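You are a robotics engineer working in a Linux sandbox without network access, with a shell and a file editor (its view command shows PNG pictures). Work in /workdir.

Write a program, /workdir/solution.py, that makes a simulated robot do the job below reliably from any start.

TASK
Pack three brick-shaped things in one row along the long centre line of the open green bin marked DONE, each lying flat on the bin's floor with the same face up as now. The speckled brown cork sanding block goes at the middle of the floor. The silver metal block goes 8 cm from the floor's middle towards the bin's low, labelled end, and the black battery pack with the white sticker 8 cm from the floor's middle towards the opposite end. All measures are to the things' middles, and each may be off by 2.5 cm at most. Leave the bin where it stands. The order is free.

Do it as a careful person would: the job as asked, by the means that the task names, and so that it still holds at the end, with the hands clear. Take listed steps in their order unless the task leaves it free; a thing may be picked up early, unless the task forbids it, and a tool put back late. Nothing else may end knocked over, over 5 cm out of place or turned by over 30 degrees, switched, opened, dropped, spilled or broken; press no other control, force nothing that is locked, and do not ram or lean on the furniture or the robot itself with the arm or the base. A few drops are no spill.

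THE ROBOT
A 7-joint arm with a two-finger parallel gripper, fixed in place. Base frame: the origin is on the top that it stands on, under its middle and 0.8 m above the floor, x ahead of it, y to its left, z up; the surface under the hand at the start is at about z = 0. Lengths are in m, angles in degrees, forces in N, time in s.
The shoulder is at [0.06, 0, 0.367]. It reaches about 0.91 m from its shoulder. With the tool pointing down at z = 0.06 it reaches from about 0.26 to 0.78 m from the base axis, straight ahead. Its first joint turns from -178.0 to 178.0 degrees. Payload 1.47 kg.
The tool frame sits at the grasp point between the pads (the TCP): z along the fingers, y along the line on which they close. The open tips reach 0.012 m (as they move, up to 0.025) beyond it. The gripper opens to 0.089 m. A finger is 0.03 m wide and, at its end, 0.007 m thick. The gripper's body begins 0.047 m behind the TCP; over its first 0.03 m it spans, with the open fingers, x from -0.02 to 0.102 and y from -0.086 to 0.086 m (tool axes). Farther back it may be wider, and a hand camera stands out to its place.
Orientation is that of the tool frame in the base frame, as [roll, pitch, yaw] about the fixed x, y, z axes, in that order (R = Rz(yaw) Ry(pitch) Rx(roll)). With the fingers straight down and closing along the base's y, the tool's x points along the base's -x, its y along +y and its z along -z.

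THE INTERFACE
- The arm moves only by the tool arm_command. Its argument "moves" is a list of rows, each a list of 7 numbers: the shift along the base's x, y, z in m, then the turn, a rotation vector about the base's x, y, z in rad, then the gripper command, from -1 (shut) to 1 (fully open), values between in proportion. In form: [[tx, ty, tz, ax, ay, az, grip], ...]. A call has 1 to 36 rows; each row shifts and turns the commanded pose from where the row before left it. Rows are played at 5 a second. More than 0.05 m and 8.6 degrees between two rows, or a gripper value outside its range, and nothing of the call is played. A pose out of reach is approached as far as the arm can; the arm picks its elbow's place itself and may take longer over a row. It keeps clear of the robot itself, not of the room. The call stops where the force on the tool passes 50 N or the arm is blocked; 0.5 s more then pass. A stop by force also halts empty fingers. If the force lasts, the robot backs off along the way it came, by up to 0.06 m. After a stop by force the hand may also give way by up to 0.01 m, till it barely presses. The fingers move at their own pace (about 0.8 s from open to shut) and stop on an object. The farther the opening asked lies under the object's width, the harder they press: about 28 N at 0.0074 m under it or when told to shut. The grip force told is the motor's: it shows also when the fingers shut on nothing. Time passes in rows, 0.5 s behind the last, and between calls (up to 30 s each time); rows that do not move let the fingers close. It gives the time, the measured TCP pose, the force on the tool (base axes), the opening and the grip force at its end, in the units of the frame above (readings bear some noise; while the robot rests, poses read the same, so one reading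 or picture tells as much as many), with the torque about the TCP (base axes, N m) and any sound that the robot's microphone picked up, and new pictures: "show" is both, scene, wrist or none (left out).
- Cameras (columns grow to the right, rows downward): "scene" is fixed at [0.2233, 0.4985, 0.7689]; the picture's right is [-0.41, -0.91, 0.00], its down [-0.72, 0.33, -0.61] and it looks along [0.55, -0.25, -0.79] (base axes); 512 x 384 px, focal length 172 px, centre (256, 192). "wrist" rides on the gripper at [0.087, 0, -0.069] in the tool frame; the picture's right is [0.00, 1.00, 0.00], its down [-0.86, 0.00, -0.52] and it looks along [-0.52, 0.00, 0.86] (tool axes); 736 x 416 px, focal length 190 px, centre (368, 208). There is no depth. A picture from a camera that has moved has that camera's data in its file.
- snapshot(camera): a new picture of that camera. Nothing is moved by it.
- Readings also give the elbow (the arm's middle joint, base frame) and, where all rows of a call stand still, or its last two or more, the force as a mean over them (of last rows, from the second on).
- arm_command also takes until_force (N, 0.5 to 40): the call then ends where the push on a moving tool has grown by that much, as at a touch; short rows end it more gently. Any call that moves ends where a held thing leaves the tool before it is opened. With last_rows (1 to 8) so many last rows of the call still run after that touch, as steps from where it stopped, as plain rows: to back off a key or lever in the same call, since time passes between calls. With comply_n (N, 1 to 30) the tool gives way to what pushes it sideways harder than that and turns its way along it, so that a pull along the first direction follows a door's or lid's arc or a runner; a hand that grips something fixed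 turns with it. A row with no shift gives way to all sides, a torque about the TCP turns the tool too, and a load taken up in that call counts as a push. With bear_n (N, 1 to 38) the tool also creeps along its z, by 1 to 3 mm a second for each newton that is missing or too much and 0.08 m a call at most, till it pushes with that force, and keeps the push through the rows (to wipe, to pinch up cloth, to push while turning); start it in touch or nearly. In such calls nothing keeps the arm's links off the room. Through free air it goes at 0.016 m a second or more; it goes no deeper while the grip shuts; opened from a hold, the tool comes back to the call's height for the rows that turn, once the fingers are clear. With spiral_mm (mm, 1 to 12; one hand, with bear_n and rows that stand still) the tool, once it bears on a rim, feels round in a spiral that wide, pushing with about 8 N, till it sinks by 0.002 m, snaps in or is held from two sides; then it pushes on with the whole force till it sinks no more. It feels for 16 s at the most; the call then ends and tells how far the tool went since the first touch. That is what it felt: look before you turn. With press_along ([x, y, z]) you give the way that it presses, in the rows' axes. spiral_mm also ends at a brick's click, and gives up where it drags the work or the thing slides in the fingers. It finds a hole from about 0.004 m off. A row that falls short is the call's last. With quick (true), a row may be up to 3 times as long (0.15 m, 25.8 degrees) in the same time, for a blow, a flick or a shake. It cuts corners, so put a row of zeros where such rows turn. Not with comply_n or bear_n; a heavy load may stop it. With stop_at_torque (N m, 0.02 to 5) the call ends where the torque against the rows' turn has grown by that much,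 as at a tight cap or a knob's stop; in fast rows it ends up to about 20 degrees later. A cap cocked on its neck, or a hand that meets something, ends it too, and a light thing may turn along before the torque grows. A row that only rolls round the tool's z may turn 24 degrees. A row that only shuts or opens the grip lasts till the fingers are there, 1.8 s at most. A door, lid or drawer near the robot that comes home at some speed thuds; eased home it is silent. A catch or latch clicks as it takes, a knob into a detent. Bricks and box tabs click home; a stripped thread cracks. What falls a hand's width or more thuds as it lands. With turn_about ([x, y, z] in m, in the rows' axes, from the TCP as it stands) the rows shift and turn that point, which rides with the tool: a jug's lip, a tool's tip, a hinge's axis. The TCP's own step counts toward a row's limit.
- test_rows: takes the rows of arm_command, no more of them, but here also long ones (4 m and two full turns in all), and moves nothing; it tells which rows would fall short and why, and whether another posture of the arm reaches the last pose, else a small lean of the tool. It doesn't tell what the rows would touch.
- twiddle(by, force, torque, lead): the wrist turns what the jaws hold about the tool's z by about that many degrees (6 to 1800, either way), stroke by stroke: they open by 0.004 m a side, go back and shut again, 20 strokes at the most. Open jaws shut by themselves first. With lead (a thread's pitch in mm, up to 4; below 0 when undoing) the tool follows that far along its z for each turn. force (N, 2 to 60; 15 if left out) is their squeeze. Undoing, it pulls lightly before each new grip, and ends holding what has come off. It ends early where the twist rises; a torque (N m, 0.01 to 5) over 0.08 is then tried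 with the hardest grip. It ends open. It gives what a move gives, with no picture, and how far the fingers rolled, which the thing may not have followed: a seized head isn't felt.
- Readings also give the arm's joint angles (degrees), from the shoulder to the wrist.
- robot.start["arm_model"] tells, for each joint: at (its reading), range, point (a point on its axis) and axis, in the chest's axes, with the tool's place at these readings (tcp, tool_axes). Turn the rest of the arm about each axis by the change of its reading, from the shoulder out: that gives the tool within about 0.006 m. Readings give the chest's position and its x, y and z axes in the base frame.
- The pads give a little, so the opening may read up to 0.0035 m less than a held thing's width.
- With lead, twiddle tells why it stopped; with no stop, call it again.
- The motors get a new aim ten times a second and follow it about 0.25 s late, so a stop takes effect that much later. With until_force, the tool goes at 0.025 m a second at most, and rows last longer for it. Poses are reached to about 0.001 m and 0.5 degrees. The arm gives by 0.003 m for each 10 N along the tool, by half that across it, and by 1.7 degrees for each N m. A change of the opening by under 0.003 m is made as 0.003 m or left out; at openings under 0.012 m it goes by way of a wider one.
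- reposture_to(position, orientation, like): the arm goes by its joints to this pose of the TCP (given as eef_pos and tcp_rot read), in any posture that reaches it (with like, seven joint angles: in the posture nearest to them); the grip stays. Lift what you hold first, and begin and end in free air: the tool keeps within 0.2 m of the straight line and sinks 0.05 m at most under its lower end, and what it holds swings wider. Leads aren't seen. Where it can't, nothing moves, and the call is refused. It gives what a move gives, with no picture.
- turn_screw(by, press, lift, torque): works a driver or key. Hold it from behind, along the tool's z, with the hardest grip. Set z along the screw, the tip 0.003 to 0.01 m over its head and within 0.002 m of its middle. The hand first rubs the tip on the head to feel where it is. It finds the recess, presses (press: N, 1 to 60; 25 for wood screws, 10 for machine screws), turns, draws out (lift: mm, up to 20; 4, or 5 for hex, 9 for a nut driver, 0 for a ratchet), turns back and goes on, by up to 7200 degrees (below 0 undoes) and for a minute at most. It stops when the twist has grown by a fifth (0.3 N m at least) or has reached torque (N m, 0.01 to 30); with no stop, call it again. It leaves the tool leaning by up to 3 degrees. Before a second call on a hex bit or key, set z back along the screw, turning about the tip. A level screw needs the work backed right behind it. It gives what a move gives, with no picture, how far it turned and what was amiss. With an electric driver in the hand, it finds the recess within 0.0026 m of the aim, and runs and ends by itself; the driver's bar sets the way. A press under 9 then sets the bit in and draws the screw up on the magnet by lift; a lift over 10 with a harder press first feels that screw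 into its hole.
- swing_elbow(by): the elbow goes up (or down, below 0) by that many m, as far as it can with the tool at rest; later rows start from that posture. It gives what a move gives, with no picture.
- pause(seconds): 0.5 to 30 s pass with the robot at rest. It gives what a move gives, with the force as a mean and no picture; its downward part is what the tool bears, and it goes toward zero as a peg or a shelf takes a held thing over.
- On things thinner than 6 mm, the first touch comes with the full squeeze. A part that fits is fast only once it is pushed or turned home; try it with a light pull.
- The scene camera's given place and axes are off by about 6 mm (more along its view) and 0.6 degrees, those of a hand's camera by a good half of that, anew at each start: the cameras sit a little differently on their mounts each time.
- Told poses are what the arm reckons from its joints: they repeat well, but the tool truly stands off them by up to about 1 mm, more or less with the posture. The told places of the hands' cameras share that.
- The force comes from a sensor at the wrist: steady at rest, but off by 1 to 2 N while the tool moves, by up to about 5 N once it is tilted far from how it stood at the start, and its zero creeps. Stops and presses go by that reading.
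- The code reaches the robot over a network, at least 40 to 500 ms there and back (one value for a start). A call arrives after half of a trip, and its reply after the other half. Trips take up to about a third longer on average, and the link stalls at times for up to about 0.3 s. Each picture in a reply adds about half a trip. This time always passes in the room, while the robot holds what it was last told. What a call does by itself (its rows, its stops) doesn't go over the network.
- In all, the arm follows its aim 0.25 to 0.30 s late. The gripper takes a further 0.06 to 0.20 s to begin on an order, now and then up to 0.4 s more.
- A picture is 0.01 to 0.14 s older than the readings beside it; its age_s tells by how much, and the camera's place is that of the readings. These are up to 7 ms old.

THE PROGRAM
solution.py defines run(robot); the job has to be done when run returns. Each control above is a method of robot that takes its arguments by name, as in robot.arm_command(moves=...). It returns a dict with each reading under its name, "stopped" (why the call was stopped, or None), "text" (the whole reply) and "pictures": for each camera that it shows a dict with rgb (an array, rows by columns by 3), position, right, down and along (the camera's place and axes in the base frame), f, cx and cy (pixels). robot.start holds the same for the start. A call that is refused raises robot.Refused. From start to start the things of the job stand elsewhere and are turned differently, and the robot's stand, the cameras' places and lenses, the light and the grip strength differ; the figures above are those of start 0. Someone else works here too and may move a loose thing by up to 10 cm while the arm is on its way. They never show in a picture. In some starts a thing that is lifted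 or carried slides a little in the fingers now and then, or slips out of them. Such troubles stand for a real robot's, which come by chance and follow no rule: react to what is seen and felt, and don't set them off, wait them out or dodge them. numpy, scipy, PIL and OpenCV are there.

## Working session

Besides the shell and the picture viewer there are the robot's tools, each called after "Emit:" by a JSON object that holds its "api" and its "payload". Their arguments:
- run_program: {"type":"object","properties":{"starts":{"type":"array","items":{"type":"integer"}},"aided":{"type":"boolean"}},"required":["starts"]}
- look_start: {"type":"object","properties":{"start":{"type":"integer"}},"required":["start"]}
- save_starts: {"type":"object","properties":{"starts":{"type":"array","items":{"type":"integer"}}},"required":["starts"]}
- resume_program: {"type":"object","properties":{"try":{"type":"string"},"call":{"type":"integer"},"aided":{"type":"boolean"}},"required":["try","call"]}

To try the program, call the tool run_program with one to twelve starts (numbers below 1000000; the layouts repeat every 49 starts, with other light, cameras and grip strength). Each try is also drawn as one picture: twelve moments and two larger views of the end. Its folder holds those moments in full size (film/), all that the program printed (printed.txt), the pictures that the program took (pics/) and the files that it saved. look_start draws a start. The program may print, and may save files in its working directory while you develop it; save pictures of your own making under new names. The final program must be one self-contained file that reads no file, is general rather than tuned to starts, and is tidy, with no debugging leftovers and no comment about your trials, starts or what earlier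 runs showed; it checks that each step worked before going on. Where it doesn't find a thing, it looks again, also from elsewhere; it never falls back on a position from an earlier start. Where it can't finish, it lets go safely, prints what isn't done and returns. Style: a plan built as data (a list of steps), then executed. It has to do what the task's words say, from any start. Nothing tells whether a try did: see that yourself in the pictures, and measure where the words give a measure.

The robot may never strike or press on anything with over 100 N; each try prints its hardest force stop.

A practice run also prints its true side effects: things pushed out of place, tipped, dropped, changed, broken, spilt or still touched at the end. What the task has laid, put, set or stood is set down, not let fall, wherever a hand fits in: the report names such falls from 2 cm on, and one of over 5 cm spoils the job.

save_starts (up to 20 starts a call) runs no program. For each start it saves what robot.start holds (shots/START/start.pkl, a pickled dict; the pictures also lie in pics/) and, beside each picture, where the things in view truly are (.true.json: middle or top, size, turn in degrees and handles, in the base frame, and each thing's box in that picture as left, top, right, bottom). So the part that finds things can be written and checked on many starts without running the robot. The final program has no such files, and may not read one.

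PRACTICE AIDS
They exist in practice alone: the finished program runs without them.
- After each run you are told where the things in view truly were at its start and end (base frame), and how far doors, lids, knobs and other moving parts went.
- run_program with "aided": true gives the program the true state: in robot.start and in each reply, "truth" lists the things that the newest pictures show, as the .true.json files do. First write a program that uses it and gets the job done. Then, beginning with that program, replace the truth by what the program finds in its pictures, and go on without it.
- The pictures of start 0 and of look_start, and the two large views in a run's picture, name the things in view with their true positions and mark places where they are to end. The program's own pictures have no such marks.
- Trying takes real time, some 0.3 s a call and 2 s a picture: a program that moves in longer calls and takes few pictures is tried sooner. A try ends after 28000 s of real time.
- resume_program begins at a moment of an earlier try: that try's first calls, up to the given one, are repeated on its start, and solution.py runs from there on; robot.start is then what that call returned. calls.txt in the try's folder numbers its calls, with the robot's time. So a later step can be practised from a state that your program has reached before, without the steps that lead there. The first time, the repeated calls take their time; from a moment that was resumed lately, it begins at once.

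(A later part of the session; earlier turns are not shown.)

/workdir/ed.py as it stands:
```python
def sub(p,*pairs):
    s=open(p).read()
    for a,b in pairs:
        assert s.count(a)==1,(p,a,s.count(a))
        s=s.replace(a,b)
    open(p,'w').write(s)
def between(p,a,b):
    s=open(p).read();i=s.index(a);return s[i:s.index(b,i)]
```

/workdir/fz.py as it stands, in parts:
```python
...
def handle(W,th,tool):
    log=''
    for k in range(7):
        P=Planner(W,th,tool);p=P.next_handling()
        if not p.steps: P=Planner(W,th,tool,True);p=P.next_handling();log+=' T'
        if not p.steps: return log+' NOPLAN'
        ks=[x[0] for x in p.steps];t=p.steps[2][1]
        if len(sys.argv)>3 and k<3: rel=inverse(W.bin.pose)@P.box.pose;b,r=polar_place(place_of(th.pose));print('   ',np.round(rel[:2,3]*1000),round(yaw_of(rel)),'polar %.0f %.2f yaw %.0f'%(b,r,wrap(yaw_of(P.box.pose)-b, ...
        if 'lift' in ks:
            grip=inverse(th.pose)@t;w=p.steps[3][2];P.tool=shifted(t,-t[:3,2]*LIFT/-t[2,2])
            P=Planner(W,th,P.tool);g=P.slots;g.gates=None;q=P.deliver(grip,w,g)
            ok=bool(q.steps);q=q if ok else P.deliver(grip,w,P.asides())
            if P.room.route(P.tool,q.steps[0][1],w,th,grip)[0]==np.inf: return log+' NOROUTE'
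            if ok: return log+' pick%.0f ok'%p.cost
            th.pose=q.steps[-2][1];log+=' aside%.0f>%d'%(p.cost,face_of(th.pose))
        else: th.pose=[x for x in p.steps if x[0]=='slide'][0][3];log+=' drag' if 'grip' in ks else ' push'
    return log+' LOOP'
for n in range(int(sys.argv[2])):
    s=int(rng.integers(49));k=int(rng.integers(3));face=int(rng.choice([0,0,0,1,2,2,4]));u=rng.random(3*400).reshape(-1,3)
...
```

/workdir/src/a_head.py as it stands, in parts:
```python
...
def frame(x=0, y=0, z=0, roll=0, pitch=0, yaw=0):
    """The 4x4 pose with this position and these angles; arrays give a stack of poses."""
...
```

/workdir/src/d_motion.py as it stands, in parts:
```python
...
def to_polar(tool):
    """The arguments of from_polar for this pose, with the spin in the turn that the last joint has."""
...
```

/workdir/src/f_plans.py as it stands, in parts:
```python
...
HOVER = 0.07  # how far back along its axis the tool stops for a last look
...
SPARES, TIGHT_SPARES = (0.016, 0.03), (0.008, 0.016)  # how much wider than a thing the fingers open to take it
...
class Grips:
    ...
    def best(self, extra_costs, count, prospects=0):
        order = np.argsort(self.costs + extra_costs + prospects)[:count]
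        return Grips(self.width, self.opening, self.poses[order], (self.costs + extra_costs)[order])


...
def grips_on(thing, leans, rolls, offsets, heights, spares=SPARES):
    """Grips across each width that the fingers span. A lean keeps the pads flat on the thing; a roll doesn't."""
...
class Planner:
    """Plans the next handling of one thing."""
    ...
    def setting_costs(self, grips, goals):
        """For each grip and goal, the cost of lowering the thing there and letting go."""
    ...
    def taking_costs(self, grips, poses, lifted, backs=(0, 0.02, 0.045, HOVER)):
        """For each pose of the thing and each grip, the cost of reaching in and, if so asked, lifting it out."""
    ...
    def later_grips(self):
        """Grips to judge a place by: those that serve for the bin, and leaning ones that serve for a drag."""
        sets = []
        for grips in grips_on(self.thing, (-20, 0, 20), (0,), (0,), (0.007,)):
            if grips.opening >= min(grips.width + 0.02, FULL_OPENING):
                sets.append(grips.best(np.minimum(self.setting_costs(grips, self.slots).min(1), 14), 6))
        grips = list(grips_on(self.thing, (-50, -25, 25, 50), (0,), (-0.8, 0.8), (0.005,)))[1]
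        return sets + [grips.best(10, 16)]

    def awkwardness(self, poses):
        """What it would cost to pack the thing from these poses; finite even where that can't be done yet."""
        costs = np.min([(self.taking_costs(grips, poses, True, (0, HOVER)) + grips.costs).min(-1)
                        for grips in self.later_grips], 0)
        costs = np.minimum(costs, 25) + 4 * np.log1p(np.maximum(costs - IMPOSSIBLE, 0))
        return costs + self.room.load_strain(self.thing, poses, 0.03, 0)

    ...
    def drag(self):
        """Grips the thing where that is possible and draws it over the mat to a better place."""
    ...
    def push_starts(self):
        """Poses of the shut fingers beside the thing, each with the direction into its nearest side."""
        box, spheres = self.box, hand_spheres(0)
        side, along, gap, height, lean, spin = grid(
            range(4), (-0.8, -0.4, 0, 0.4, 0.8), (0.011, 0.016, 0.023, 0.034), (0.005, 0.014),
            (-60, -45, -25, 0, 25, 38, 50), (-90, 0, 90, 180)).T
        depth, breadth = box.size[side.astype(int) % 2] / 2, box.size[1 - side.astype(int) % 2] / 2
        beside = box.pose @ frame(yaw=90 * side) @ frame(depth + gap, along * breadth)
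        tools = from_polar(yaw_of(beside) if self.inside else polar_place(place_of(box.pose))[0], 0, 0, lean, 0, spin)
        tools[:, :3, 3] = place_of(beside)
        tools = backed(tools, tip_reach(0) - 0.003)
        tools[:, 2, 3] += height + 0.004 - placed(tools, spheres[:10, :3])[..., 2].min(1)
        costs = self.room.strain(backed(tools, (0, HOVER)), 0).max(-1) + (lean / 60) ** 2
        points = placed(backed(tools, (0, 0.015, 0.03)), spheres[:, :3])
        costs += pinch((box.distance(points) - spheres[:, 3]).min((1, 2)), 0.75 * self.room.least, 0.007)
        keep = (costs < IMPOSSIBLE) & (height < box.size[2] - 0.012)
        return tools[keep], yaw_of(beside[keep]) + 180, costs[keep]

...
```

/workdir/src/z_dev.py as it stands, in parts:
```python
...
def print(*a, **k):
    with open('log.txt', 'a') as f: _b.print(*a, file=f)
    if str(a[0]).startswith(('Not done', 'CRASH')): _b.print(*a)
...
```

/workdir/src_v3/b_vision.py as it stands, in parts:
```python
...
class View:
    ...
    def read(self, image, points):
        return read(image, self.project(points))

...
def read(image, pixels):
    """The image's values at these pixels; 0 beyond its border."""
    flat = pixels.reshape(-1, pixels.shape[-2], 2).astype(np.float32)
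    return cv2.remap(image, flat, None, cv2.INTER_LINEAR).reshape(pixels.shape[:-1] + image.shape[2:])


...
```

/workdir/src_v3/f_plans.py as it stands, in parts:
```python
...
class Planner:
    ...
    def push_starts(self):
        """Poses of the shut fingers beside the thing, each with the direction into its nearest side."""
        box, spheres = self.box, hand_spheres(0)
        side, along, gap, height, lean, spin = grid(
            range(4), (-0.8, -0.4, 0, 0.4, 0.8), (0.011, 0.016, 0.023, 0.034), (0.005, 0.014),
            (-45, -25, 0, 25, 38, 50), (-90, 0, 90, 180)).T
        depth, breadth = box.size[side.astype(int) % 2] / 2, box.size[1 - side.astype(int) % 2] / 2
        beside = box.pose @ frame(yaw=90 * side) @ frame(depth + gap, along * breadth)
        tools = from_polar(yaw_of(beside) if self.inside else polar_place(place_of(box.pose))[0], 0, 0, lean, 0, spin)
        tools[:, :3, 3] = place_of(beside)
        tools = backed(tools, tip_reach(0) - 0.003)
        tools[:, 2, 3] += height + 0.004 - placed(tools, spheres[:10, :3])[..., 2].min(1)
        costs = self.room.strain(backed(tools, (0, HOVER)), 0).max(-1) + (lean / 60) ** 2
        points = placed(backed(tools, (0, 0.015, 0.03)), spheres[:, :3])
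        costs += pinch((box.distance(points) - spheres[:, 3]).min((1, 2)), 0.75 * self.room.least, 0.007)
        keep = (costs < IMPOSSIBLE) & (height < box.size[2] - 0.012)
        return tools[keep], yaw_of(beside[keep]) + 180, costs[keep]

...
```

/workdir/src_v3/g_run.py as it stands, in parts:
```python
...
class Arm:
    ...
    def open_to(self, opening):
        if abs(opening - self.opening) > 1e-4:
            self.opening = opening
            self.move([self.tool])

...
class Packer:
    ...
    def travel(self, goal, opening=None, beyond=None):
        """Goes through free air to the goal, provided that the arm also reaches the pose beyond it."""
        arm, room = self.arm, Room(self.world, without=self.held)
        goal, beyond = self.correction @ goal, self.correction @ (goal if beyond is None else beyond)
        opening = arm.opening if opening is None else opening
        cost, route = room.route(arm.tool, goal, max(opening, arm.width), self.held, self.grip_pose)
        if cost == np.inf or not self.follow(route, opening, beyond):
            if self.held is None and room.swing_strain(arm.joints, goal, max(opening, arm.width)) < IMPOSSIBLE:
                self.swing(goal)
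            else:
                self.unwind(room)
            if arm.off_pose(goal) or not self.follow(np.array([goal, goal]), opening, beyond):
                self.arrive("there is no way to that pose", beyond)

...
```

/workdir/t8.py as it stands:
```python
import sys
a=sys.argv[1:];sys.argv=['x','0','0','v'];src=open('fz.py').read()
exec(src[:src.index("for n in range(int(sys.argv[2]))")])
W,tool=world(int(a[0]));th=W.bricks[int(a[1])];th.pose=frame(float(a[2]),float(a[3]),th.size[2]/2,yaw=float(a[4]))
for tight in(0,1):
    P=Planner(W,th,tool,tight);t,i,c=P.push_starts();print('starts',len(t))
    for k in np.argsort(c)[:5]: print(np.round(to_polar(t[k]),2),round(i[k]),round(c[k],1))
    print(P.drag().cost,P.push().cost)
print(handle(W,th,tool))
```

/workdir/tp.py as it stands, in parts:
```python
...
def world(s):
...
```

```bash
cd /workdir; export OMP_NUM_THREADS=1; timeout 500 python tp.py $(seq 0 48) > v/tp_a.txt 2>&1; python - <<'E'
from ed import *
p='src/f_plans.py'
sub(p,(between(p,"        sets = []\n        for grips in grips_on(self.thing, (-20","    def awkwardness"),
'''        for_bin = grips_on(self.thing, (-20, 0, 20), (0,), (0,), (0.007,), SPARES[1:])
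        for_drag = grips_on(self.thing, (-60, -45, -25, 25, 45, 60), (0,), (-0.9, 0.9), (0.004,), SPARES[1:])
        return ([grips.best(np.minimum(self.setting_costs(grips, self.slots).min(1), 14), 6) for grips in for_bin]
                + [grips.best(10, 24) for grips in for_drag])

'''))
E
grep -c . v/tp_a.txt; grep -v " pick " v/tp_a.txt | cut -c1-120
```

```text
83
 0 sil drag  9.6 R0.83 [ 39. -11. -13.] 2.1s move [-0.09  0.  ] -30
 6 cor drag  6.4 R0.78 [15.  0. 90.] 2.2s move [-0.09  0.  ] 0
 6 sil drag  4.2 R0.77 [ 19.  -5. -15.] 2.5s move [-0.09  0.  ] 0
10 cor drag  7.7 R0.78 [ 16.  -8. -82.] 2.1s move [-0.09  0.  ] 0
10 sil drag  5.0 R0.80 [30. -1. -2.] 2.0s move [-0.09  0.  ] -30
15 cor push 18.4 R0.80 [25.  2.  5.] 7.9s move [ 0.047 -0.011] -55
15 sil drag  6.4 R0.85 [ 48. -18. -16.] 2.0s move [-0.13   0.075] -30
20 cor push 19.2 R0.84 [38.  3.  4.] 5.7s move [0.007 0.033] -48
22 bat drag  4.1 R0.29 [ 0. -0. 10.] 2.9s move [-0.02   0.035] 0
```

```bash
cd /workdir; export OMP_NUM_THREADS=1; for y in 35 32 38; do python t8.py 5 0 -0.032 0.184 $y | grep -v "^\[\|^starts\|^inf"; done; timeout 450 python tp.py $(seq 0 48) > v/tp_b.txt 2>&1;  grep -c . v/tp_b.txt; grep -v " pick " v/tp_b.txt | cut -c1-120
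```

```text
    [ 365. -241.] -164 polar 117 0.21 yaw -82 [0.075 0.05  0.045] cost 50.2 [103.4    0.25   0.03 -24.42  -5.52  11.97] awk 44.4
    [ 370. -239.] -156 polar 118 0.20 yaw -75 [0.075 0.05  0.045] cost 50.4 [105.04   0.25   0.04 -44.28  -9.02 -80.87] awk 44.4
    [ 372. -238.] -147 polar 119 0.20 yaw -66 [0.075 0.05  0.045] cost 50.6 [103.09   0.24   0.03 -59.07 -13.41 -82.09] awk 44.4
 push push push T push T NOPLAN
    [ 365. -241.] -167 polar 117 0.21 yaw -85 [0.075 0.05  0.045] cost 50.2 [103.25   0.25   0.04 -44.22  -9.38  99.5 ] awk 44.4
    [ 371. -238.] -156 polar 118 0.20 yaw -75 [0.075 0.05  0.045] cost 50.5 [105.4    0.25   0.04 -44.26  -9.12 -80.76] awk 44.4
    [ 374. -238.] -147 polar 119 0.20 yaw -67 [0.075 0.05  0.045] cost 50.7 [103.51   0.24   0.03 -59.06 -13.49 -82.04] awk 44.4
 push push push T NOPLAN
    [ 365. -241.] -161 polar 117 0.21 yaw -79 [0.075 0.05  0.045] cost 50.1 [103.9    0.25   0.03 -24.46  -5.32  11.51] awk 44.4
    [ 370. -238.] -153 polar 118 0.20 yaw -71 [0.075 0.05  0.045] cost 50.4 [105.47   0.25   0.04 -44.33  -8.7  -81.2 ] awk 44.4
    [ 372. -238.] -144 polar 119 0.20 yaw -64 [0.075 0.05  0.045] cost 50.6 [103.31   0.24   0.03 -59.1  -13.18 -82.23] awk 44.4
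 push push push push T NOPLAN
83
 0 sil drag  9.6 R0.83 [ 39. -11. -13.] 2.7s move [-0.09  0.  ] -30
 6 cor drag  6.4 R0.78 [15.  0. 90.] 2.2s move [-0.09  0.  ] 0
 6 sil drag  4.2 R0.77 [ 19.  -5. -15.] 2.9s move [-0.09  0.  ] 0
10 cor drag  7.7 R0.78 [ 16.  -8. -82.] 2.1s move [-0.09  0.  ] 0
10 sil drag  5.0 R0.80 [30. -1. -2.] 2.7s move [-0.09  0.  ] -30
15 cor push 18.7 R0.80 [25.  2.  5.] 9.6s move [ 0.045 -0.009] -50
15 sil drag  6.4 R0.85 [ 48. -18. -16.] 3.2s move [-0.13   0.075] -30
20 cor push 19.6 R0.84 [38.  3.  4.] 6.2s move [0.007 0.033] -48
22 bat drag  4.1 R0.29 [ 0. -0. 10.] 3.8s move [-0.02   0.035] 0
```

```bash
cd /workdir; export OMP_NUM_THREADS=1; tail -4 v/tp_a.txt | cut -c1-200; cat > t9.py <<'E'
import sys
sys.argv=['x','0','0','v'];src=open('fz.py').read()
exec(src[:src.index("for n in range(int(sys.argv[2]))")])
W,tool=world(5);th=W.bricks[0]
for x,y,yaw in((-.032,.184,35),(-.03,.18,20),(-.029,.177,6),(-.029,.177,-5),(-.038,.179,52),(-.04,.178,62),(-.04,.178,75)):
    th.pose=frame(x,y,th.size[2]/2,yaw=yaw);P=Planner(W,th,tool);p=P.drag()
    print(x,y,yaw,'awk %.1f'%P.awkwardness(th.pose[None])[0],[round((P.taking_costs(g,th.pose[None],True,(0,HOVER))+g.costs).min(),1) for g in P.later_grips],'drag %.1f'%p.cost,(np.round(to_polar(p.steps[2][1]),2),p.steps[3][2]) if p.steps else '')
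E
python t9.py
```

```text
23 cor pick  5.3 R0.73 [  7.  -0. -93.] 0.7s w 0.062 [0. 0.] 90 face 0 c3.9 over ['26 z0.13'] 2.8s
23 sil pick  3.6 R0.69 [  -0.    0. -111.] 0.6s w 0.07 [-85.   0.] -90 face 0 c3.2 over ['19 z0.14'] 1.5s
24 bat pick  0.9 R0.27 [ -0.   0. 146.] 0.6s w 0.075 [85. -0.] -90 face 0 c0.3 GATE ['26 z0.14', '15 z0.09'] 3.7s
24 cor pick  0.4 R0.54 [ -0. -10. -91.] 0.7s
-0.032 0.184 35 awk 44.4 [np.float64(230.1), np.float64(326.3), np.float64(226.3), np.float64(328.7)] drag inf 
-0.03 0.18 20 awk 44.4 [np.float64(325.5), np.float64(319.1), np.float64(226.3), np.float64(226.4)] drag inf 
-0.029 0.177 6 awk 44.1 [np.float64(382.9), np.float64(216.5), np.float64(234.0), np.float64(222.7)] drag 9.4 (array([114.51,   0.22,   0.03, -58.67,  15.96, 170.5 ]), np.float64(0.075))
-0.029 0.177 -5 awk 44.1 [np.float64(379.3), np.float64(216.2), np.float64(234.2), np.float64(222.7)] drag 9.1 (array([113.42,   0.22,   0.03, -56.72,  24.34, 164.86]), np.float64(0.075))
-0.038 0.179 52 awk 44.4 [np.float64(230.2), np.float64(331.8), np.float64(225.8), np.float64(342.0)] drag inf 
-0.04 0.178 62 awk 44.4 [np.float64(230.2), np.float64(345.2), np.float64(225.8), np.float64(351.9)] drag inf 
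-0.04 0.178 75 awk 44.2 [np.float64(230.5), np.float64(360.7), np.float64(220.8), np.float64(359.7)] drag 8.9 (array([112.4 ,   0.23,   0.03, -53.99,  31.74, 159.08]), np.float64(0.05))
```

```bash
cd /workdir; export OMP_NUM_THREADS=1; python - <<'E'
from ed import *
p='src/f_plans.py'
sub(p,(between(p,'        """Grips to judge a place by',"        costs = np.minimum(costs, 25)"),
'''        """Grips to judge a place by, and whether they lift: those for the bin, and leaning ones for a drag."""
        for_bin = grips_on(self.thing, (-20, 0, 20), (0,), (0,), (0.007,), SPARES[1:])
        for_drag = grips_on(self.thing, (-60, -45, -25, 25, 45, 60), (0,), (-0.9, 0.9), (0.004,), SPARES[:1])
        return [*((grips.best(np.minimum(self.setting_costs(grips, self.slots).min(1), 14), 6), True)
                  for grips in for_bin), *((grips.best(10, 24), False) for grips in for_drag)]

    def awkwardness(self, poses):
        """What it would cost to pack the thing from these poses; finite even where that can't be done yet."""
        costs = np.min([(self.taking_costs(grips, poses, lifted, (0, HOVER)) + grips.costs).min(-1)
                        for grips, lifted in self.later_grips], 0)
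'''))
sub('t9.py',("[round((P.taking_costs(g,th.pose[None],True,(0,HOVER))+g.costs).min(),1) for g in P.later_grips]","[round((P.taking_costs(g,th.pose[None],l,(0,HOVER))+g.costs).min()) for g,l in P.later_grips]"))
E
python t9.py;for y in 35 32 38; do python t8.py 5 0 -0.032 0.184 $y | grep -v "^\[\|^starts\|^inf"; done
```

```text
-0.032 0.184 35 awk 38.1 [230, 326, 125, 226] drag inf 
-0.03 0.18 20 awk 37.8 [326, 319, 125, 124] drag inf 
-0.029 0.177 6 awk 37.2 [383, 217, 132, 120] drag 9.4 (array([114.51,   0.22,   0.03, -58.67,  15.96, 170.5 ]), np.float64(0.075))
-0.029 0.177 -5 awk 37.2 [379, 216, 132, 120] drag 9.1 (array([113.42,   0.22,   0.03, -56.72,  24.34, 164.86]), np.float64(0.075))
-0.038 0.179 52 awk 38.0 [230, 332, 124, 239] drag inf 
-0.04 0.178 62 awk 37.5 [230, 345, 122, 249] drag inf 
-0.04 0.178 75 awk 37.0 [230, 361, 119, 257] drag 8.9 (array([112.4 ,   0.23,   0.03, -53.99,  31.74, 159.08]), np.float64(0.05))
    [ 365. -241.] -164 polar 117 0.21 yaw -82 [0.075 0.05  0.045] cost 43.7 [111.54   0.27   0.03 -59.9   -4.35 -87.48] awk 38.1
    [ 362. -232.] 167 polar 116 0.20 yaw 70 [0.075 0.05  0.045] cost 9.4 [113.88   0.22   0.03 -58.73  15.57 170.74] awk 37.2
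    [ 333. -317.] 167 polar 108 0.28 yaw 78 [0.075 0.05  0.045] cost 1.0 [107.85   0.28   0.04  -9.78   2.07 -11.85] awk 0.9
 push drag pick1 ok
    [ 365. -241.] -167 polar 117 0.21 yaw -85 [0.075 0.05  0.045] cost 43.2 [111.02   0.27   0.03 -59.88  -4.8  -87.22] awk 38.1
    [ 363. -232.] 164 polar 116 0.20 yaw 66 [0.075 0.05  0.045] cost 8.8 [114.34   0.21   0.03 -58.13  18.72 168.72] awk 37.0
    [ 334. -317.] 164 polar 108 0.28 yaw 75 [0.075 0.05  0.045] cost 1.0 [107.92   0.28   0.04  -9.65   2.63 -15.11] awk 0.9
 push drag pick1 ok
    [ 365. -241.] -161 polar 117 0.21 yaw -79 [0.075 0.05  0.045] cost 43.7 [103.9    0.25   0.03 -24.46  -5.32  11.51] awk 38.1
    [ 370. -238.] -153 polar 118 0.20 yaw -71 [0.075 0.05  0.045] cost 44.0 [102.35   0.25   0.03 -59.08 -13.36 -82.12] awk 38.0
 push push T NOPLAN
```

```bash
cd /workdir; export OMP_NUM_THREADS=1; cat >> t9.py <<'E'
for x,y,yaw in((-.029,.177,6),(-.04,.178,75)):
    th.pose=frame(x,y,th.size[2]/2,yaw=yaw);P=Planner(W,th,tool)
    for lean in(40,50,60):
      for roll in(0,8,15):
        for off in(.5,.95):
          for h in(.003,.007):
            for g in grips_on(th,(-lean,lean),(-roll,roll),(-off,off),(h,),SPARES[:1]):
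                if len(g.costs):
                    c=P.taking_costs(g,th.pose,False)+g.costs
                    if c.min()<100: print(yaw,g.width,lean,roll,off,h,round(c.min(),1))
E
python t9.py | tail -n +8
```

```text
6 0.075 60 0 0.5 0.003 7.2
6 0.075 60 0 0.95 0.003 8.2
6 0.075 60 0 0.95 0.007 7.4
6 0.075 60 8 0.5 0.003 8.7
6 0.075 60 8 0.95 0.003 8.9
6 0.075 60 8 0.95 0.007 8.9
6 0.075 60 15 0.95 0.003 10.6
75 0.05 60 0 0.5 0.003 6.3
75 0.05 60 0 0.95 0.003 7.1
75 0.05 60 0 0.95 0.007 6.4
75 0.05 60 8 0.5 0.003 7.1
75 0.05 60 8 0.95 0.003 7.7
75 0.05 60 8 0.95 0.007 7.1
75 0.05 60 15 0.5 0.003 7.8
75 0.05 60 15 0.95 0.003 8.4
75 0.05 60 15 0.95 0.007 7.8
```

```bash
cd /workdir; export OMP_NUM_THREADS=1; python - <<'E'
from ed import *
sub('src/f_plans.py',("grips.best(10, 24), False","grips.best(10, 48), False"),("(-60, -45, -25, 25, 45, 60), (0,), (-0.9, 0.9), (0.004,)","(-60, -45, -25, 25, 45, 60), (0,), (-0.9, 0.9), (0.005,)"))
E
python t9.py | head -7;time (for y in 35 32 38; do python t8.py 5 0 -0.032 0.184 $y | grep -v "^\[\|^starts\|^inf"; done)
```

```text
-0.032 0.184 35 awk 38.1 [230, 326, 125, 225] drag inf 
-0.03 0.18 20 awk 37.0 [326, 319, 125, 119] drag inf 
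-0.029 0.177 6 awk 17.4 [383, 217, 132, 17] drag 9.4 (array([114.51,   0.22,   0.03, -58.67,  15.96, 170.5 ]), np.float64(0.075))
-0.029 0.177 -5 awk 17.2 [379, 216, 132, 17] drag 9.1 (array([113.42,   0.22,   0.03, -56.72,  24.34, 164.86]), np.float64(0.075))
-0.038 0.179 52 awk 37.0 [230, 332, 119, 239] drag inf 
-0.04 0.178 62 awk 36.6 [230, 345, 117, 245] drag inf 
-0.04 0.178 75 awk 16.4 [230, 361, 16, 238] drag 8.9 (array([112.4 ,   0.23,   0.03, -53.99,  31.74, 159.08]), np.float64(0.05))
    [ 365. -241.] -164 polar 117 0.21 yaw -82 [0.075 0.05  0.045] cost 23.5 [103.88   0.26   0.03 -59.38 -10.97 -83.58] awk 38.1
    [ 377. -235.] -134 polar 120 0.20 yaw -55 [0.075 0.05  0.045] cost 43.7 [107.47   0.25   0.03 -59.39 -10.9  -83.62] awk 17.1
 push push T NOPLAN
    [ 365. -241.] -167 polar 117 0.21 yaw -85 [0.075 0.05  0.045] cost 23.5 [111.02   0.27   0.03 -59.88  -4.8  -87.22] awk 38.1
    [ 363. -232.] 164 polar 116 0.20 yaw 66 [0.075 0.05  0.045] cost 8.8 [114.34   0.21   0.03 -58.13  18.72 168.72] awk 17.3
    [ 334. -317.] 164 polar 108 0.28 yaw 75 [0.075 0.05  0.045] cost 1.0 [107.92   0.28   0.04  -9.65   2.63 -15.11] awk 0.9
 push drag pick1 ok
    [ 365. -241.] -161 polar 117 0.21 yaw -79 [0.075 0.05  0.045] cost 23.6 [102.47   0.24   0.03 -59.24 -12.18  97.16] awk 38.1
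    [ 377. -239.] -132 polar 120 0.21 yaw -52 [0.075 0.05  0.045] cost 9.5 [111.93   0.23   0.03 -51.    37.39 153.82] awk 16.9
    [ 264. -337.] -132 polar 95 0.31 yaw -28 [0.075 0.05  0.045] cost 0.8 [95.38  0.31  0.04 -4.73 -8.82 61.67] awk 1.0
 push drag pick1 ok
real	1m8.182s
user	1m2.853s
sys	0m5.372s
```

```bash
cd /workdir; export OMP_NUM_THREADS=1; python - <<'E'
from ed import *
sub('src/f_plans.py',("(-60, -45, -25, 25, 45, 60), (0,), (-0.9, 0.9), (0.005,)","(-60, -50, -30, 30, 50, 60), (0,), (-0.95, 0.95), (0.007,)"))
E
./build.sh dev; time (for y in 35 32 38; do python t8.py 5 0 -0.032 0.184 $y | grep -v "^\[\|^starts\|^inf"; done)
```

```text
1833 solution.py
    [ 365. -241.] -164 polar 117 0.21 yaw -82 [0.075 0.05  0.045] cost 23.8 [111.29   0.27   0.03 -59.89  -4.57  92.64] awk 38.1
    [ 362. -230.] 162 polar 116 0.19 yaw 65 [0.075 0.05  0.045] cost 8.8 [114.12   0.21   0.03 -57.86  19.97 167.89] awk 17.2
    [ 333. -315.] 162 polar 108 0.28 yaw 73 [0.075 0.05  0.045] cost 1.0 [107.8    0.28   0.04  -9.58   2.89 -16.67] awk 0.9
 push drag pick1 ok
    [ 365. -241.] -167 polar 117 0.21 yaw -85 [0.075 0.05  0.045] cost 23.4 [111.02   0.27   0.03 -59.88  -4.8  -87.22] awk 38.1
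    [ 363. -232.] 164 polar 116 0.20 yaw 66 [0.075 0.05  0.045] cost 8.8 [114.34   0.21   0.03 -58.13  18.72 168.72] awk 17.2
    [ 334. -317.] 164 polar 108 0.28 yaw 75 [0.075 0.05  0.045] cost 1.0 [107.92   0.28   0.04  -9.65   2.63 -15.11] awk 0.9
 push drag pick1 ok
    [ 365. -241.] -161 polar 117 0.21 yaw -79 [0.075 0.05  0.045] cost 23.8 [112.46   0.28   0.03 -59.94  -3.55 -87.94] awk 38.1
    [ 363. -231.] 163 polar 116 0.20 yaw 66 [0.075 0.05  0.045] cost 8.8 [114.25   0.21   0.03 -58.11  18.81 168.66] awk 17.2
    [ 333. -317.] 163 polar 108 0.28 yaw 74 [0.075 0.05  0.045] cost 1.0 [107.86   0.28   0.04  -9.64   2.65 -15.24] awk 0.9
 push drag pick1 ok
real	0m58.391s
user	0m53.882s
sys	0m4.555s
```

Emit:
{"api": "resume_program", "payload": {"try": "026_start152", "call": 16, "aided": true}}

```text
start 152: the program ran to its end; ended at 1044 s after 569 calls; force stops 0; side effects: none; picture: runs/034_start152/film.png
truly, at the start (base frame, m): sanding block middle [0.787, 0.09, 0.015], turned 90.0 degrees; riveted parts bin top [0.392, 0.075, 0.004], turned 109.0 degrees; hinge block middle [0.673, 0.241, 0.011], turned 0.0 degrees; battery pack middle [0.007, 0.272, 0.023], turned 126.0 degrees
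truly, at the end (base frame, m): sanding block middle [0.394, 0.072, 0.019], turned 108.0 degrees; riveted parts bin top [0.392, 0.075, 0.004], turned 109.0 degrees; hinge block middle [0.473, 0.1, 0.015], turned -71.0 degrees; battery pack middle [-0.02, 0.164, 0.023], turned 99.0 degrees; parts bin middle [0.392, 0.075, 0.045], turned 109.0 degrees; upholstery bench first drawer middle [0.47, 0.213, -0.124], slid to 0.011 (shut 0.0, open 0.331); air cell middle [0.37, -0.198, 0.017]; air cell middle [0.57, -0.198, 0.017]
truly, parts that move: upholstery bench second drawer slides from 0 (shut) to 331 (open) mm: 0 at the start, 0 to 0 on the way, 0 at the end; upholstery bench first drawer slides from 0 (shut) to 331 (open) mm: 11 at the start, 11 to 11 on the way, 11 at the end
Not done: the battery pack isn't in its place.
```

```bash
cd /workdir; sed 's/ | cor.*//' runs/034_start152/log.txt | cut -c1-230 | head -70
```

```text
    pic1 S | bin d20 s0.69 | bat --
    pic1 W | bin d20 s0.69 | bat d5 s0.76 e(-8,-4,-1)-1
  t34 swung
  t35 at [  10.86    0.44    0.22  -29.96   -1.71 -132.03] dq [ 1.  0. -2.  0.  0. -0. -0.]
    pic2 W | bin d5 s0.81 e(2,-4)-0 | bat d5 s0.76 e(-8,-4,-1)-1
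  t48 at [107.8    0.3    0.16 -32.94  14.14   9.98] dq [-44.   5.  45.   0. -11.  -1.   9.]
    pic3 W | bin d5 s0.81 | bat d6 s0.73 e(2,-3,-1)-1
t49 PLAN batter 23.7 push [111.1    0.27   0.03 -59.89  -4.6  -87.34] move [ 0.006 -0.008] -29
  t61 at [112.08   0.33   0.07 -59.93  -3.75 -87.83] dq [-16.   2.  18.  -0. -11.   2.  10.]
    pic4 W | bin d5 s0.81 | bat d6 s0.73 e(2,-3,-1)-1
  t76 at [102.91   0.28   0.16 -33.31  13.14 -42.44] dq [-30.   2.  30.   0.  -5.  -1.   3.]
    pic5 W | bin d5 s0.81 | bat d6 s0.71 e(-1,-0,-1)-3
  t82 swung
  t83 at [106.48   0.31   0.13 -46.99  13.07  60.97] dq [-3. -0.  4.  0. -1. -0. -0.]
    pic6 W | bin d5 s0.81 | bat d7 s0.72 e(1,-1,-1)-1
    tumbled fit bat d7 s0.74 face 2 tilt 90 e [-0.  3.  2.] true tilt 0
t85 PLAN batter 24.2 push [106.43   0.26   0.03 -59.69  -7.77  94.52] move [ 0.001 -0.003] -12
      test_rows: would fall short: row 6 (row 6: the arm would meet the robot's body; short by 0.006 m and 0.0 degrees; no clear posture reaches the last pose from here; it does with the tool turned by [-14.0, -6.0, 0.0] degrees a
Packing the battery pack: it found no way there; planning anew.
  t96 at [103.65   0.28   0.16 -33.06  13.83  10.47] dq [ 2.  0. -1. -0.  1.  0. -2.]
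    pic7 W | bin d5 s0.81 | bat d5 s0.76 e(-1,-0,-1)-3
  t102 at [116.7    0.31   0.14 -45.     0.45  26.55] dq [-6.  0.  6. -0. -2. -0.  2.]
    pic8 W | bin d5 s0.81 | bat d5 s0.76 e(-1,-0,-1)-3
    tumbled fit bat d7 s0.72 face 3 tilt 90 e [-2.  3.  2.] true tilt 0
t103 PLAN batter 26.5 push [ 107.21    0.25    0.03  -59.72   -7.46 -175.67] move [ 0.002 -0.004] -15
      stop: stopped in row 3: the arm was blocked (arm near th [-0.1008, 0.4398, 0.1726] F [0.1, -0.1, 0.0] w 0.0
Packing the battery pack: stopped in row 3: the arm was blocked (arm near the robot's body); planning anew.
  t119 at [103.36   0.28   0.16 -33.2   13.45 -15.92] dq [-7.  0.  7.  0. -0. -0. -1.]
    pic9 W | bin d5 s0.81 | bat d5 s0.76 e(-1,-0,-1)-2
  t127 at [106.44   0.31   0.13 -46.99  13.07  60.97] dq [-14.   1.  15.   0.  -5.  -1.   4.]
    pic10 W | bin d5 s0.81 | bat d5 s0.76 e(-1,-0,-1)-2
    tumbled fit bat d7 s0.72 face 2 tilt 90 e [-1.  2.  2.] true tilt 0
t128 PLAN batter 26.5 push [ 106.98    0.24    0.03  -59.71   -7.49 -175.65] move [ 0.002 -0.004] -15
      test_rows: would fall short: row 7, 8 (row 7: the arm would meet the robot's body; short by 0.009 m and 5.0 degrees; another posture of the arm reaches the last pose) 8
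Packing the battery pack: it found no way there; planning anew.
  t153 at [103.15   0.28   0.16 -33.21  13.44 -15.9 ] dq [-2.  0.  2. -0.  1.  0. -2.]
    pic11 W | bin d5 s0.81 | bat d5 s0.77 e(-1,0,-1)-2
  t162 at [106.38   0.31   0.13 -46.99  13.07  60.96] dq [-10.   0.  11.   0.  -4.  -0.   2.]
    pic12 W | bin d5 s0.81 | bat d5 s0.77 e(-1,0,-1)-2
    tumbled fit bat d7 s0.72 face 2 tilt 90 e [-1.  2.  2.] true tilt 0
t163 PLAN batter 24.4 push [106.8    0.26   0.03 -59.7   -7.71 -85.52] move [ 0.001 -0.003] -12
  t178 at [108.47   0.32   0.07 -59.8   -6.27 -86.36] dq [-5.  0.  6. -0. -4.  0.  4.]
    pic13 W | bin d5 s0.81 | bat d7 s0.72 e(-1,2,2)-3
  t195 at [103.14   0.28   0.16 -33.24  13.36 -15.78] dq [-18.   1.  19.   0.  -2.  -0.   1.]
    pic14 W | bin d5 s0.81 | bat d6 s0.67 e(-2,0,-1)-4
  t201 at [117.15   0.31   0.14 -45.     0.46  26.54] dq [-26.   3.  27.  -0. -11.   1.  10.]
    pic15 W | bin d5 s0.81 | bat d7 s0.73 e(1,-1,-1)1
    tumbled fit bat d7 s0.73 face 2 tilt 90 e [-2.  3.  2.] true tilt 0
t202 PLAN batter 46.9 push [ 112.77    0.25    0.03  -59.96   -2.89 -178.33] move [ 0.002 -0.005] -5
Packing the battery pack: there is no way to that pose; planning anew.
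  t214 swung
  t215 at [103.75   0.3    0.13 -47.39  11.07 -72.13] dq [-2.  0.  2. -0. -0. -0. -1.]
    pic16 W | bin d5 s0.81 | bat d6 s0.73 e(1,2,-1)0
  t227 at [104.26   0.26   0.1  -47.23  11.89  62.09] dq [-20.   2.  20.   0.  -8.  -1.   6.]
    pic17 W | bin d5 s0.81 e(2,-4)-0 | bat d6 s0.63 e(1,-1,-1)-1
    tumbled fit bat d5 s0.70 face 3 tilt 90 e [0. 3. 2.] true tilt 0
t228 PLAN batter 47.0 push [  98.24    0.21    0.03  -58.84  -14.94 -171.14] move [-0.009 -0.006] 7
      test_rows: would fall short: row 7 (row 7: the arm would meet the robot's body; short by 0.062 m and 1.0 degrees; no clear posture reaches the last pose from here; it does with the tool turned by [-14.0, -6.0, 0.0] degrees a
Packing the battery pack: there is no way to that pose; planning anew.
  t250 at [103.18   0.3    0.13 -47.39  11.05 -72.12] dq [-3. -0.  4.  0. -1. -0. -0.]
    pic18 W | bin d5 s0.81 | bat d6 s0.70 e(1,2,-1)0
  t262 at [104.15   0.26   0.1  -47.23  11.89  62.09] dq [-21.   2.  21.   0.  -8.  -1.   7.]
    pic19 W | bin d5 s0.81 e(2,-4)-0 | bat d5 s0.72 e(1,-1,-1)-1
    tumbled fit bat d6 s0.72 face 2 tilt 90 e [0. 3. 2.] true tilt 0
t263 PLAN batter 22.4 drag [113.68   0.21   0.02 -59.04  13.62 171.96] move [0.   0.09] 0
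      test_rows: would fall short: row 8 (row 8: the arm would meet the robot's body; short by 0.01 m and 0.0 degrees; no clear posture reaches the last pose from here; it does with the tool turned by [-10.0, -7.0, 9.0] degrees ab
Packing the battery pack: the arm had to change its posture; planning anew.
  t292 at [103.11   0.3    0.13 -47.39  11.06 -72.12] dq [ 18.   1. -18.  -0.   7.   1.  -8.]
    pic20 W | bin d5 s0.81 | bat d6 s0.73 e(1,2,-1)0
  t304 at [104.25   0.26   0.1  -47.23  11.89  62.09] dq [-1.  0.  1.  0.  0. -0. -1.]
```

```bash
cd /workdir; grep -v "^    pic\| at \[\|swung\|elbow" runs/034_start152/log.txt | sed 's/Packing the battery pack//; s/; planning anew//; s/would fall short: //; s/the arm would meet the robot.s body/BODY/; s/no clear posture reaches the last pose from here/NOPOST/' | tail -n +22 | cut -c1-150 | head -64
```

```text
: there is no way to that pose.
    tumbled fit bat d6 s0.72 face 2 tilt 90 e [0. 3. 2.] true tilt 0
t263 PLAN batter 22.4 drag [113.68   0.21   0.02 -59.04  13.62 171.96] move [0.   0.09] 0
      test_rows: row 8 (row 8: BODY; short by 0.01 m and 0.0 degrees; NOPOST; it does with the tool turned by [-10.0, -7.0, 9.0] degrees about the bas
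: the arm had to change its posture.
    tumbled fit bat d5 s0.72 face 2 tilt 90 e [0. 3. 2.] true tilt 0
t305 PLAN batter 46.3 push [ 109.34    0.24    0.04  -59.85   -5.36 -176.89] move [ 0.001 -0.003] -10
      test_rows: row 7, 8 (row 7: BODY; short by 0.017 m and 4.0 degrees; another posture of the arm reaches the last pose) 8
: it found no way there.
    tumbled fit bat d6 s0.72 face 3 tilt 90 e [1. 3. 2.] true tilt 0
t347 PLAN batter 22.4 drag [113.6    0.21   0.02 -59.01  13.84 171.82] move [0.   0.09] 0
      test_rows: row 8 (row 8: BODY; short by 0.01 m and 0.0 degrees; NOPOST; it does with the tool turned by [-10.0, -7.0, 9.0] degrees about the bas
: the arm had to change its posture.
    tumbled fit bat d5 s0.71 face 3 tilt 90 e [0. 3. 2.] true tilt 0
t389 PLAN batter inf err inf 
t417 PLAN cork s 1.7 pick [ 6.95  0.73  0.04  8.2   9.04 82.12]
  grip w 0.0636 of 0.062 21.0 F [-0.4, 0.2, 1.0]
t434 PLAN cork s 0.0 deliver [-0. -0.] yaw -90 face 0 gate
      stop: stopped in row 13: TOUCH [0.394, 0.0681, 0.0394] F [0.1, 0.0, 0.0] w 0.0636
  rest dz -0.4
t454 PLAN cork s 0.0 err 0.0040 
t461 PLAN silver 0.7 pick [21.32  0.66  0.03  0.    0.   69.21]
  grip w 0.0700 of 0.070 20.8 F [0.0, 0.2, 0.0]
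t476 PLAN silver 0.2 deliver [-85.  -0.] yaw -90 face 0 gate
      stop: stopped in row 12: TOUCH [0.4729, 0.1001, 0.0322] F [0.1, 0.1, -1.8] w 0.07
  rest dz 0.3
t496 PLAN silver 0.0 err 0.0064 
    tumbled fit bat d5 s0.72 face 2 tilt 90 e [0. 3. 2.] true tilt 0
t522 PLAN batter 45.6 push [ 105.44    0.24    0.03  -59.62   -8.68 -174.94] move [ 0.001 -0.002] -7
      test_rows: row 7, 8 (row 7: BODY; short by 0.018 m and 4.0 degrees; another posture of the arm reaches the last pose) 8
: it found no way there.
    tumbled fit bat d6 s0.73 face 2 tilt 90 e [0. 3. 2.] true tilt 0
t555 PLAN batter 46.1 push [ 109.22    0.24    0.03  -59.85   -5.44 -176.85] move [ 0.001 -0.003] -10
      test_rows: row 7, 8 (row 7: BODY; short by 0.021 m and 5.0 degrees; another posture of the arm reaches the last pose) 8
: it found no way there.
    tumbled fit bat d5 s0.70 face 2 tilt 90 e [1. 3. 2.] true tilt 0
t589 PLAN batter 46.9 push [  98.08    0.21    0.03  -58.83  -14.96 -171.12] move [-0.009 -0.006] 7
      test_rows: row 7 (row 7: BODY; short by 0.067 m and 1.0 degrees; NOPOST; it does with the tool turned by [-14.0, -6.0, 0.0] degrees about the ba
: there is no way to that pose.
    tumbled fit bat d6 s0.72 face 2 tilt 90 e [0. 3. 2.] true tilt 0
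t623 PLAN batter 22.4 drag [113.76   0.21   0.02 -59.05  13.57 171.99] move [0.   0.09] 0
      test_rows: row 8 (row 8: BODY; short by 0.01 m and 0.0 degrees; NOPOST; it does with the tool turned by [-10.0, -7.0, 9.0] degrees about the bas
: the arm had to change its posture.
    tumbled fit bat d5 s0.73 face 2 tilt 90 e [0. 3. 2.] true tilt 0
t663 PLAN batter 47.3 push [ 112.84    0.24    0.03  -59.97   -2.37 -178.63] move [ 0.004 -0.012] -10
      stop: stopped in row 8: the arm was blocked (arm near th [-0.0211, 0.2933, 0.1733] F [0.2, 0.2, -0.3] w 0.0
: stopped in row 8: the arm was blocked (arm near the robot's body).
    tumbled fit bat d5 s0.72 face 2 tilt 90 e [0. 3. 2.] true tilt 0
t698 PLAN batter 47.3 push [ 112.85    0.24    0.03  -59.97   -2.38 -178.63] move [ 0.004 -0.012] -10
      test_rows: row 7, 8 (row 7: BODY; short by 0.025 m and 6.0 degrees; another posture of the arm reaches the last pose) 8
: it found no way there.
    tumbled fit bat d6 s0.73 face 2 tilt 90 e [1. 3. 2.] true tilt 0
t736 PLAN batter 22.4 drag [113.61   0.21   0.02 -59.04  13.62 171.96] move [0.   0.09] 0
      test_rows: row 8 (row 8: BODY; short by 0.01 m and 0.0 degrees; NOPOST; it does with the tool turned by [-10.0, -7.0, 9.0] degrees about the bas
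: the arm had to change its posture.
    tumbled fit bat d5 s0.72 face 2 tilt 90 e [0. 3. 2.] true tilt 0
t776 PLAN batter inf err inf 
    tumbled fit bat d6 s0.72 face 2 tilt 90 e [0. 3. 2.] true tilt 0
t816 PLAN batter 45.5 push [ 105.39    0.24    0.03  -59.61   -8.69 -174.93] move [ 0.001 -0.002] -7
      test_rows: row 7, 8 (row 7: BODY; short by 0.018 m and 4.0 degrees; another posture of the arm reaches the last pose) 8
: it found no way there.
    tumbled fit bat d5 s0.72 face 2 tilt 90 e [0. 3. 2.] true tilt 0
t848 PLAN batter 46.0 push [ 108.93    0.24    0.03  -59.84   -5.65 -176.73] move [ 0.001 -0.003] -7
      test_rows: row 7, 8 (row 7: BODY; short by 0.021 m and 5.0 degrees; another posture of the arm reaches the last pose) 8
```

```bash
cd /workdir; export OMP_NUM_THREADS=1; python - <<'E'
from ed import *
p='src/f_plans.py'
sub(p,("(-60, -45, -25, 0, 25, 38, 50), (-90","(-45, -25, 0, 25, 38, 50), (-90"),
 ("(-60, -50, -30, 30, 50, 60), (0,), (-0.95, 0.95), (0.007,)","(-50, -30, 30, 50), (0,), (-0.95, 0.95), (0.007,)"),
 ("grips.best(10, 48), False","grips.best(10, 32), False"))
sub('src/g_run.py',("""        opening = arm.opening if opening is None else opening
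""","""        opening = arm.opening if opening is None else opening
        arm.open_to(min(opening, arm.opening))
"""))
E
diff src_v3/f_plans.py src/f_plans.py; ./build.sh dev; (python tp.py 0 6 10 15 20 22 28 31 33 34 35 36 38 43 44 47 48 11 27 39 > v/tp_c.txt 2>&1; python fz3.py 1 40 plate > v/fzp.txt 2>&1; python fz.py 3 60 > v/fzb.txt 2>&1; python fz3.py 2 130 any > v/fza.txt 2>&1; echo done > v/fz_done) > /dev/null 2>&1 &
sleep 540; grep -v " pick " v/tp_c.txt | cut -c1-120
```

```text
240,246c240,244
<         """Grips to judge a place by: those that serve for the bin, and leaning ones that serve for a drag."""
<         sets = []
<         for grips in grips_on(self.thing, (-20, 0, 20), (0,), (0,), (0.007,)):
<             if grips.opening >= min(grips.width + 0.02, FULL_OPENING):
<                 sets.append(grips.best(np.minimum(self.setting_costs(grips, self.slots).min(1), 14), 6))
<         grips = list(grips_on(self.thing, (-50, -25, 25, 50), (0,), (-0.8, 0.8), (0.005,)))[1]
<         return sets + [grips.best(10, 16)]
---
>         """Grips to judge a place by, and whether they lift: those for the bin, and leaning ones for a drag."""
>         for_bin = grips_on(self.thing, (-20, 0, 20), (0,), (0,), (0.007,), SPARES[1:])
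>         for_drag = grips_on(self.thing, (-50, -30, 30, 50), (0,), (-0.95, 0.95), (0.007,), SPARES[:1])
>         return [*((grips.best(np.minimum(self.setting_costs(grips, self.slots).min(1), 14), 6), True)
>                   for grips in for_bin), *((grips.best(10, 32), False) for grips in for_drag)]
250,251c248,249
<         costs = np.min([(self.taking_costs(grips, poses, True, (0, HOVER)) + grips.costs).min(-1)
<                         for grips in self.later_grips], 0)
---
>         costs = np.min([(self.taking_costs(grips, poses, lifted, (0, HOVER)) + grips.costs).min(-1)
>                         for grips, lifted in self.later_grips], 0)
320c318,319
<             free = np.flatnonzero(in_the_way < IMPOSSIBLE)
---
>             moved = np.linalg.norm((poses - self.thing.pose)[:, :3] * [0.03, 0.03, 0.03, 1], axis=(1, 2)) > 0.005
>             free = np.flatnonzero((in_the_way < IMPOSSIBLE) & moved)
322c321
<                 break
---
>                 continue
1834 solution.py
 0 sil drag  9.6 R0.83 [ 39. -11. -13.] 1.6s move [-0.09  0.  ] -30
 6 cor drag  6.4 R0.78 [15.  0. 90.] 1.4s move [-0.09  0.  ] 0
 6 sil drag  4.2 R0.77 [ 19.  -5. -15.] 2.0s move [-0.09  0.  ] 0
10 cor drag  7.7 R0.78 [ 16.  -8. -82.] 1.4s move [-0.09  0.  ] 0
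10 sil drag  5.0 R0.80 [30. -1. -2.] 1.7s move [-0.09  0.  ] -30
15 cor push 18.6 R0.80 [25.  2.  5.] 4.7s move [ 0.04  -0.007] -42
15 sil drag  6.4 R0.85 [ 48. -18. -16.] 1.6s move [-0.13   0.075] -30
20 cor push 19.7 R0.84 [38.  3.  4.] 3.6s move [0.007 0.033] -48
22 bat drag  4.1 R0.29 [ 0. -0. 10.] 2.6s move [-0.02   0.035] 0
31 cor drag  7.3 R0.78 [  20.   16. -108.] 1.3s move [-0.075 -0.13 ] -30
33 cor drag  5.8 R0.23 [-27.  13. -24.] 1.2s move [0.075 0.13 ] -60
33 silver block unknown
34 bat drag  5.2 R0.83 [ 37. -17. -21.] 2.3s move [-0.075  0.13 ] 0
35 bat drag  8.8 R0.26 [-20.  -4.  12.] 2.6s move [0.078 0.045] 30
38 sil drag  4.9 R0.82 [40. -4. -5.] 1.6s move [0.   0.15] 0
43 cor push  8.5 R0.18 [-23.  11. -24.] 3.8s move [-0.101 -0.025] 28
44 cor push 19.0 R0.82 [25.  2.  5.] 3.5s move [0.028 0.017] -50
44 sil drag  7.8 R0.82 [ 37. -16. -20.] 1.4s move [-0.09  0.  ] -30
```

```bash
cd /workdir; for i in $(seq 57); do [ -f v/fz_done ] && break; sleep 10; done; grep -v " ok " v/fzp.txt | tail -5; tail -5 v/fzb.txt; tail -5 v/fza.txt; ls v/fz_done
```

```text
40 of 40
60 of 60
68 0 sil [0.913 0.295] -11 R0.90 plate 776/816  T NOPLAN 3s
101 0 sil [0.897 0.271] -9 R0.88 plate 759/798  push push push push push T NOPLAN 12s
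128 of 130
v/fz_done
```

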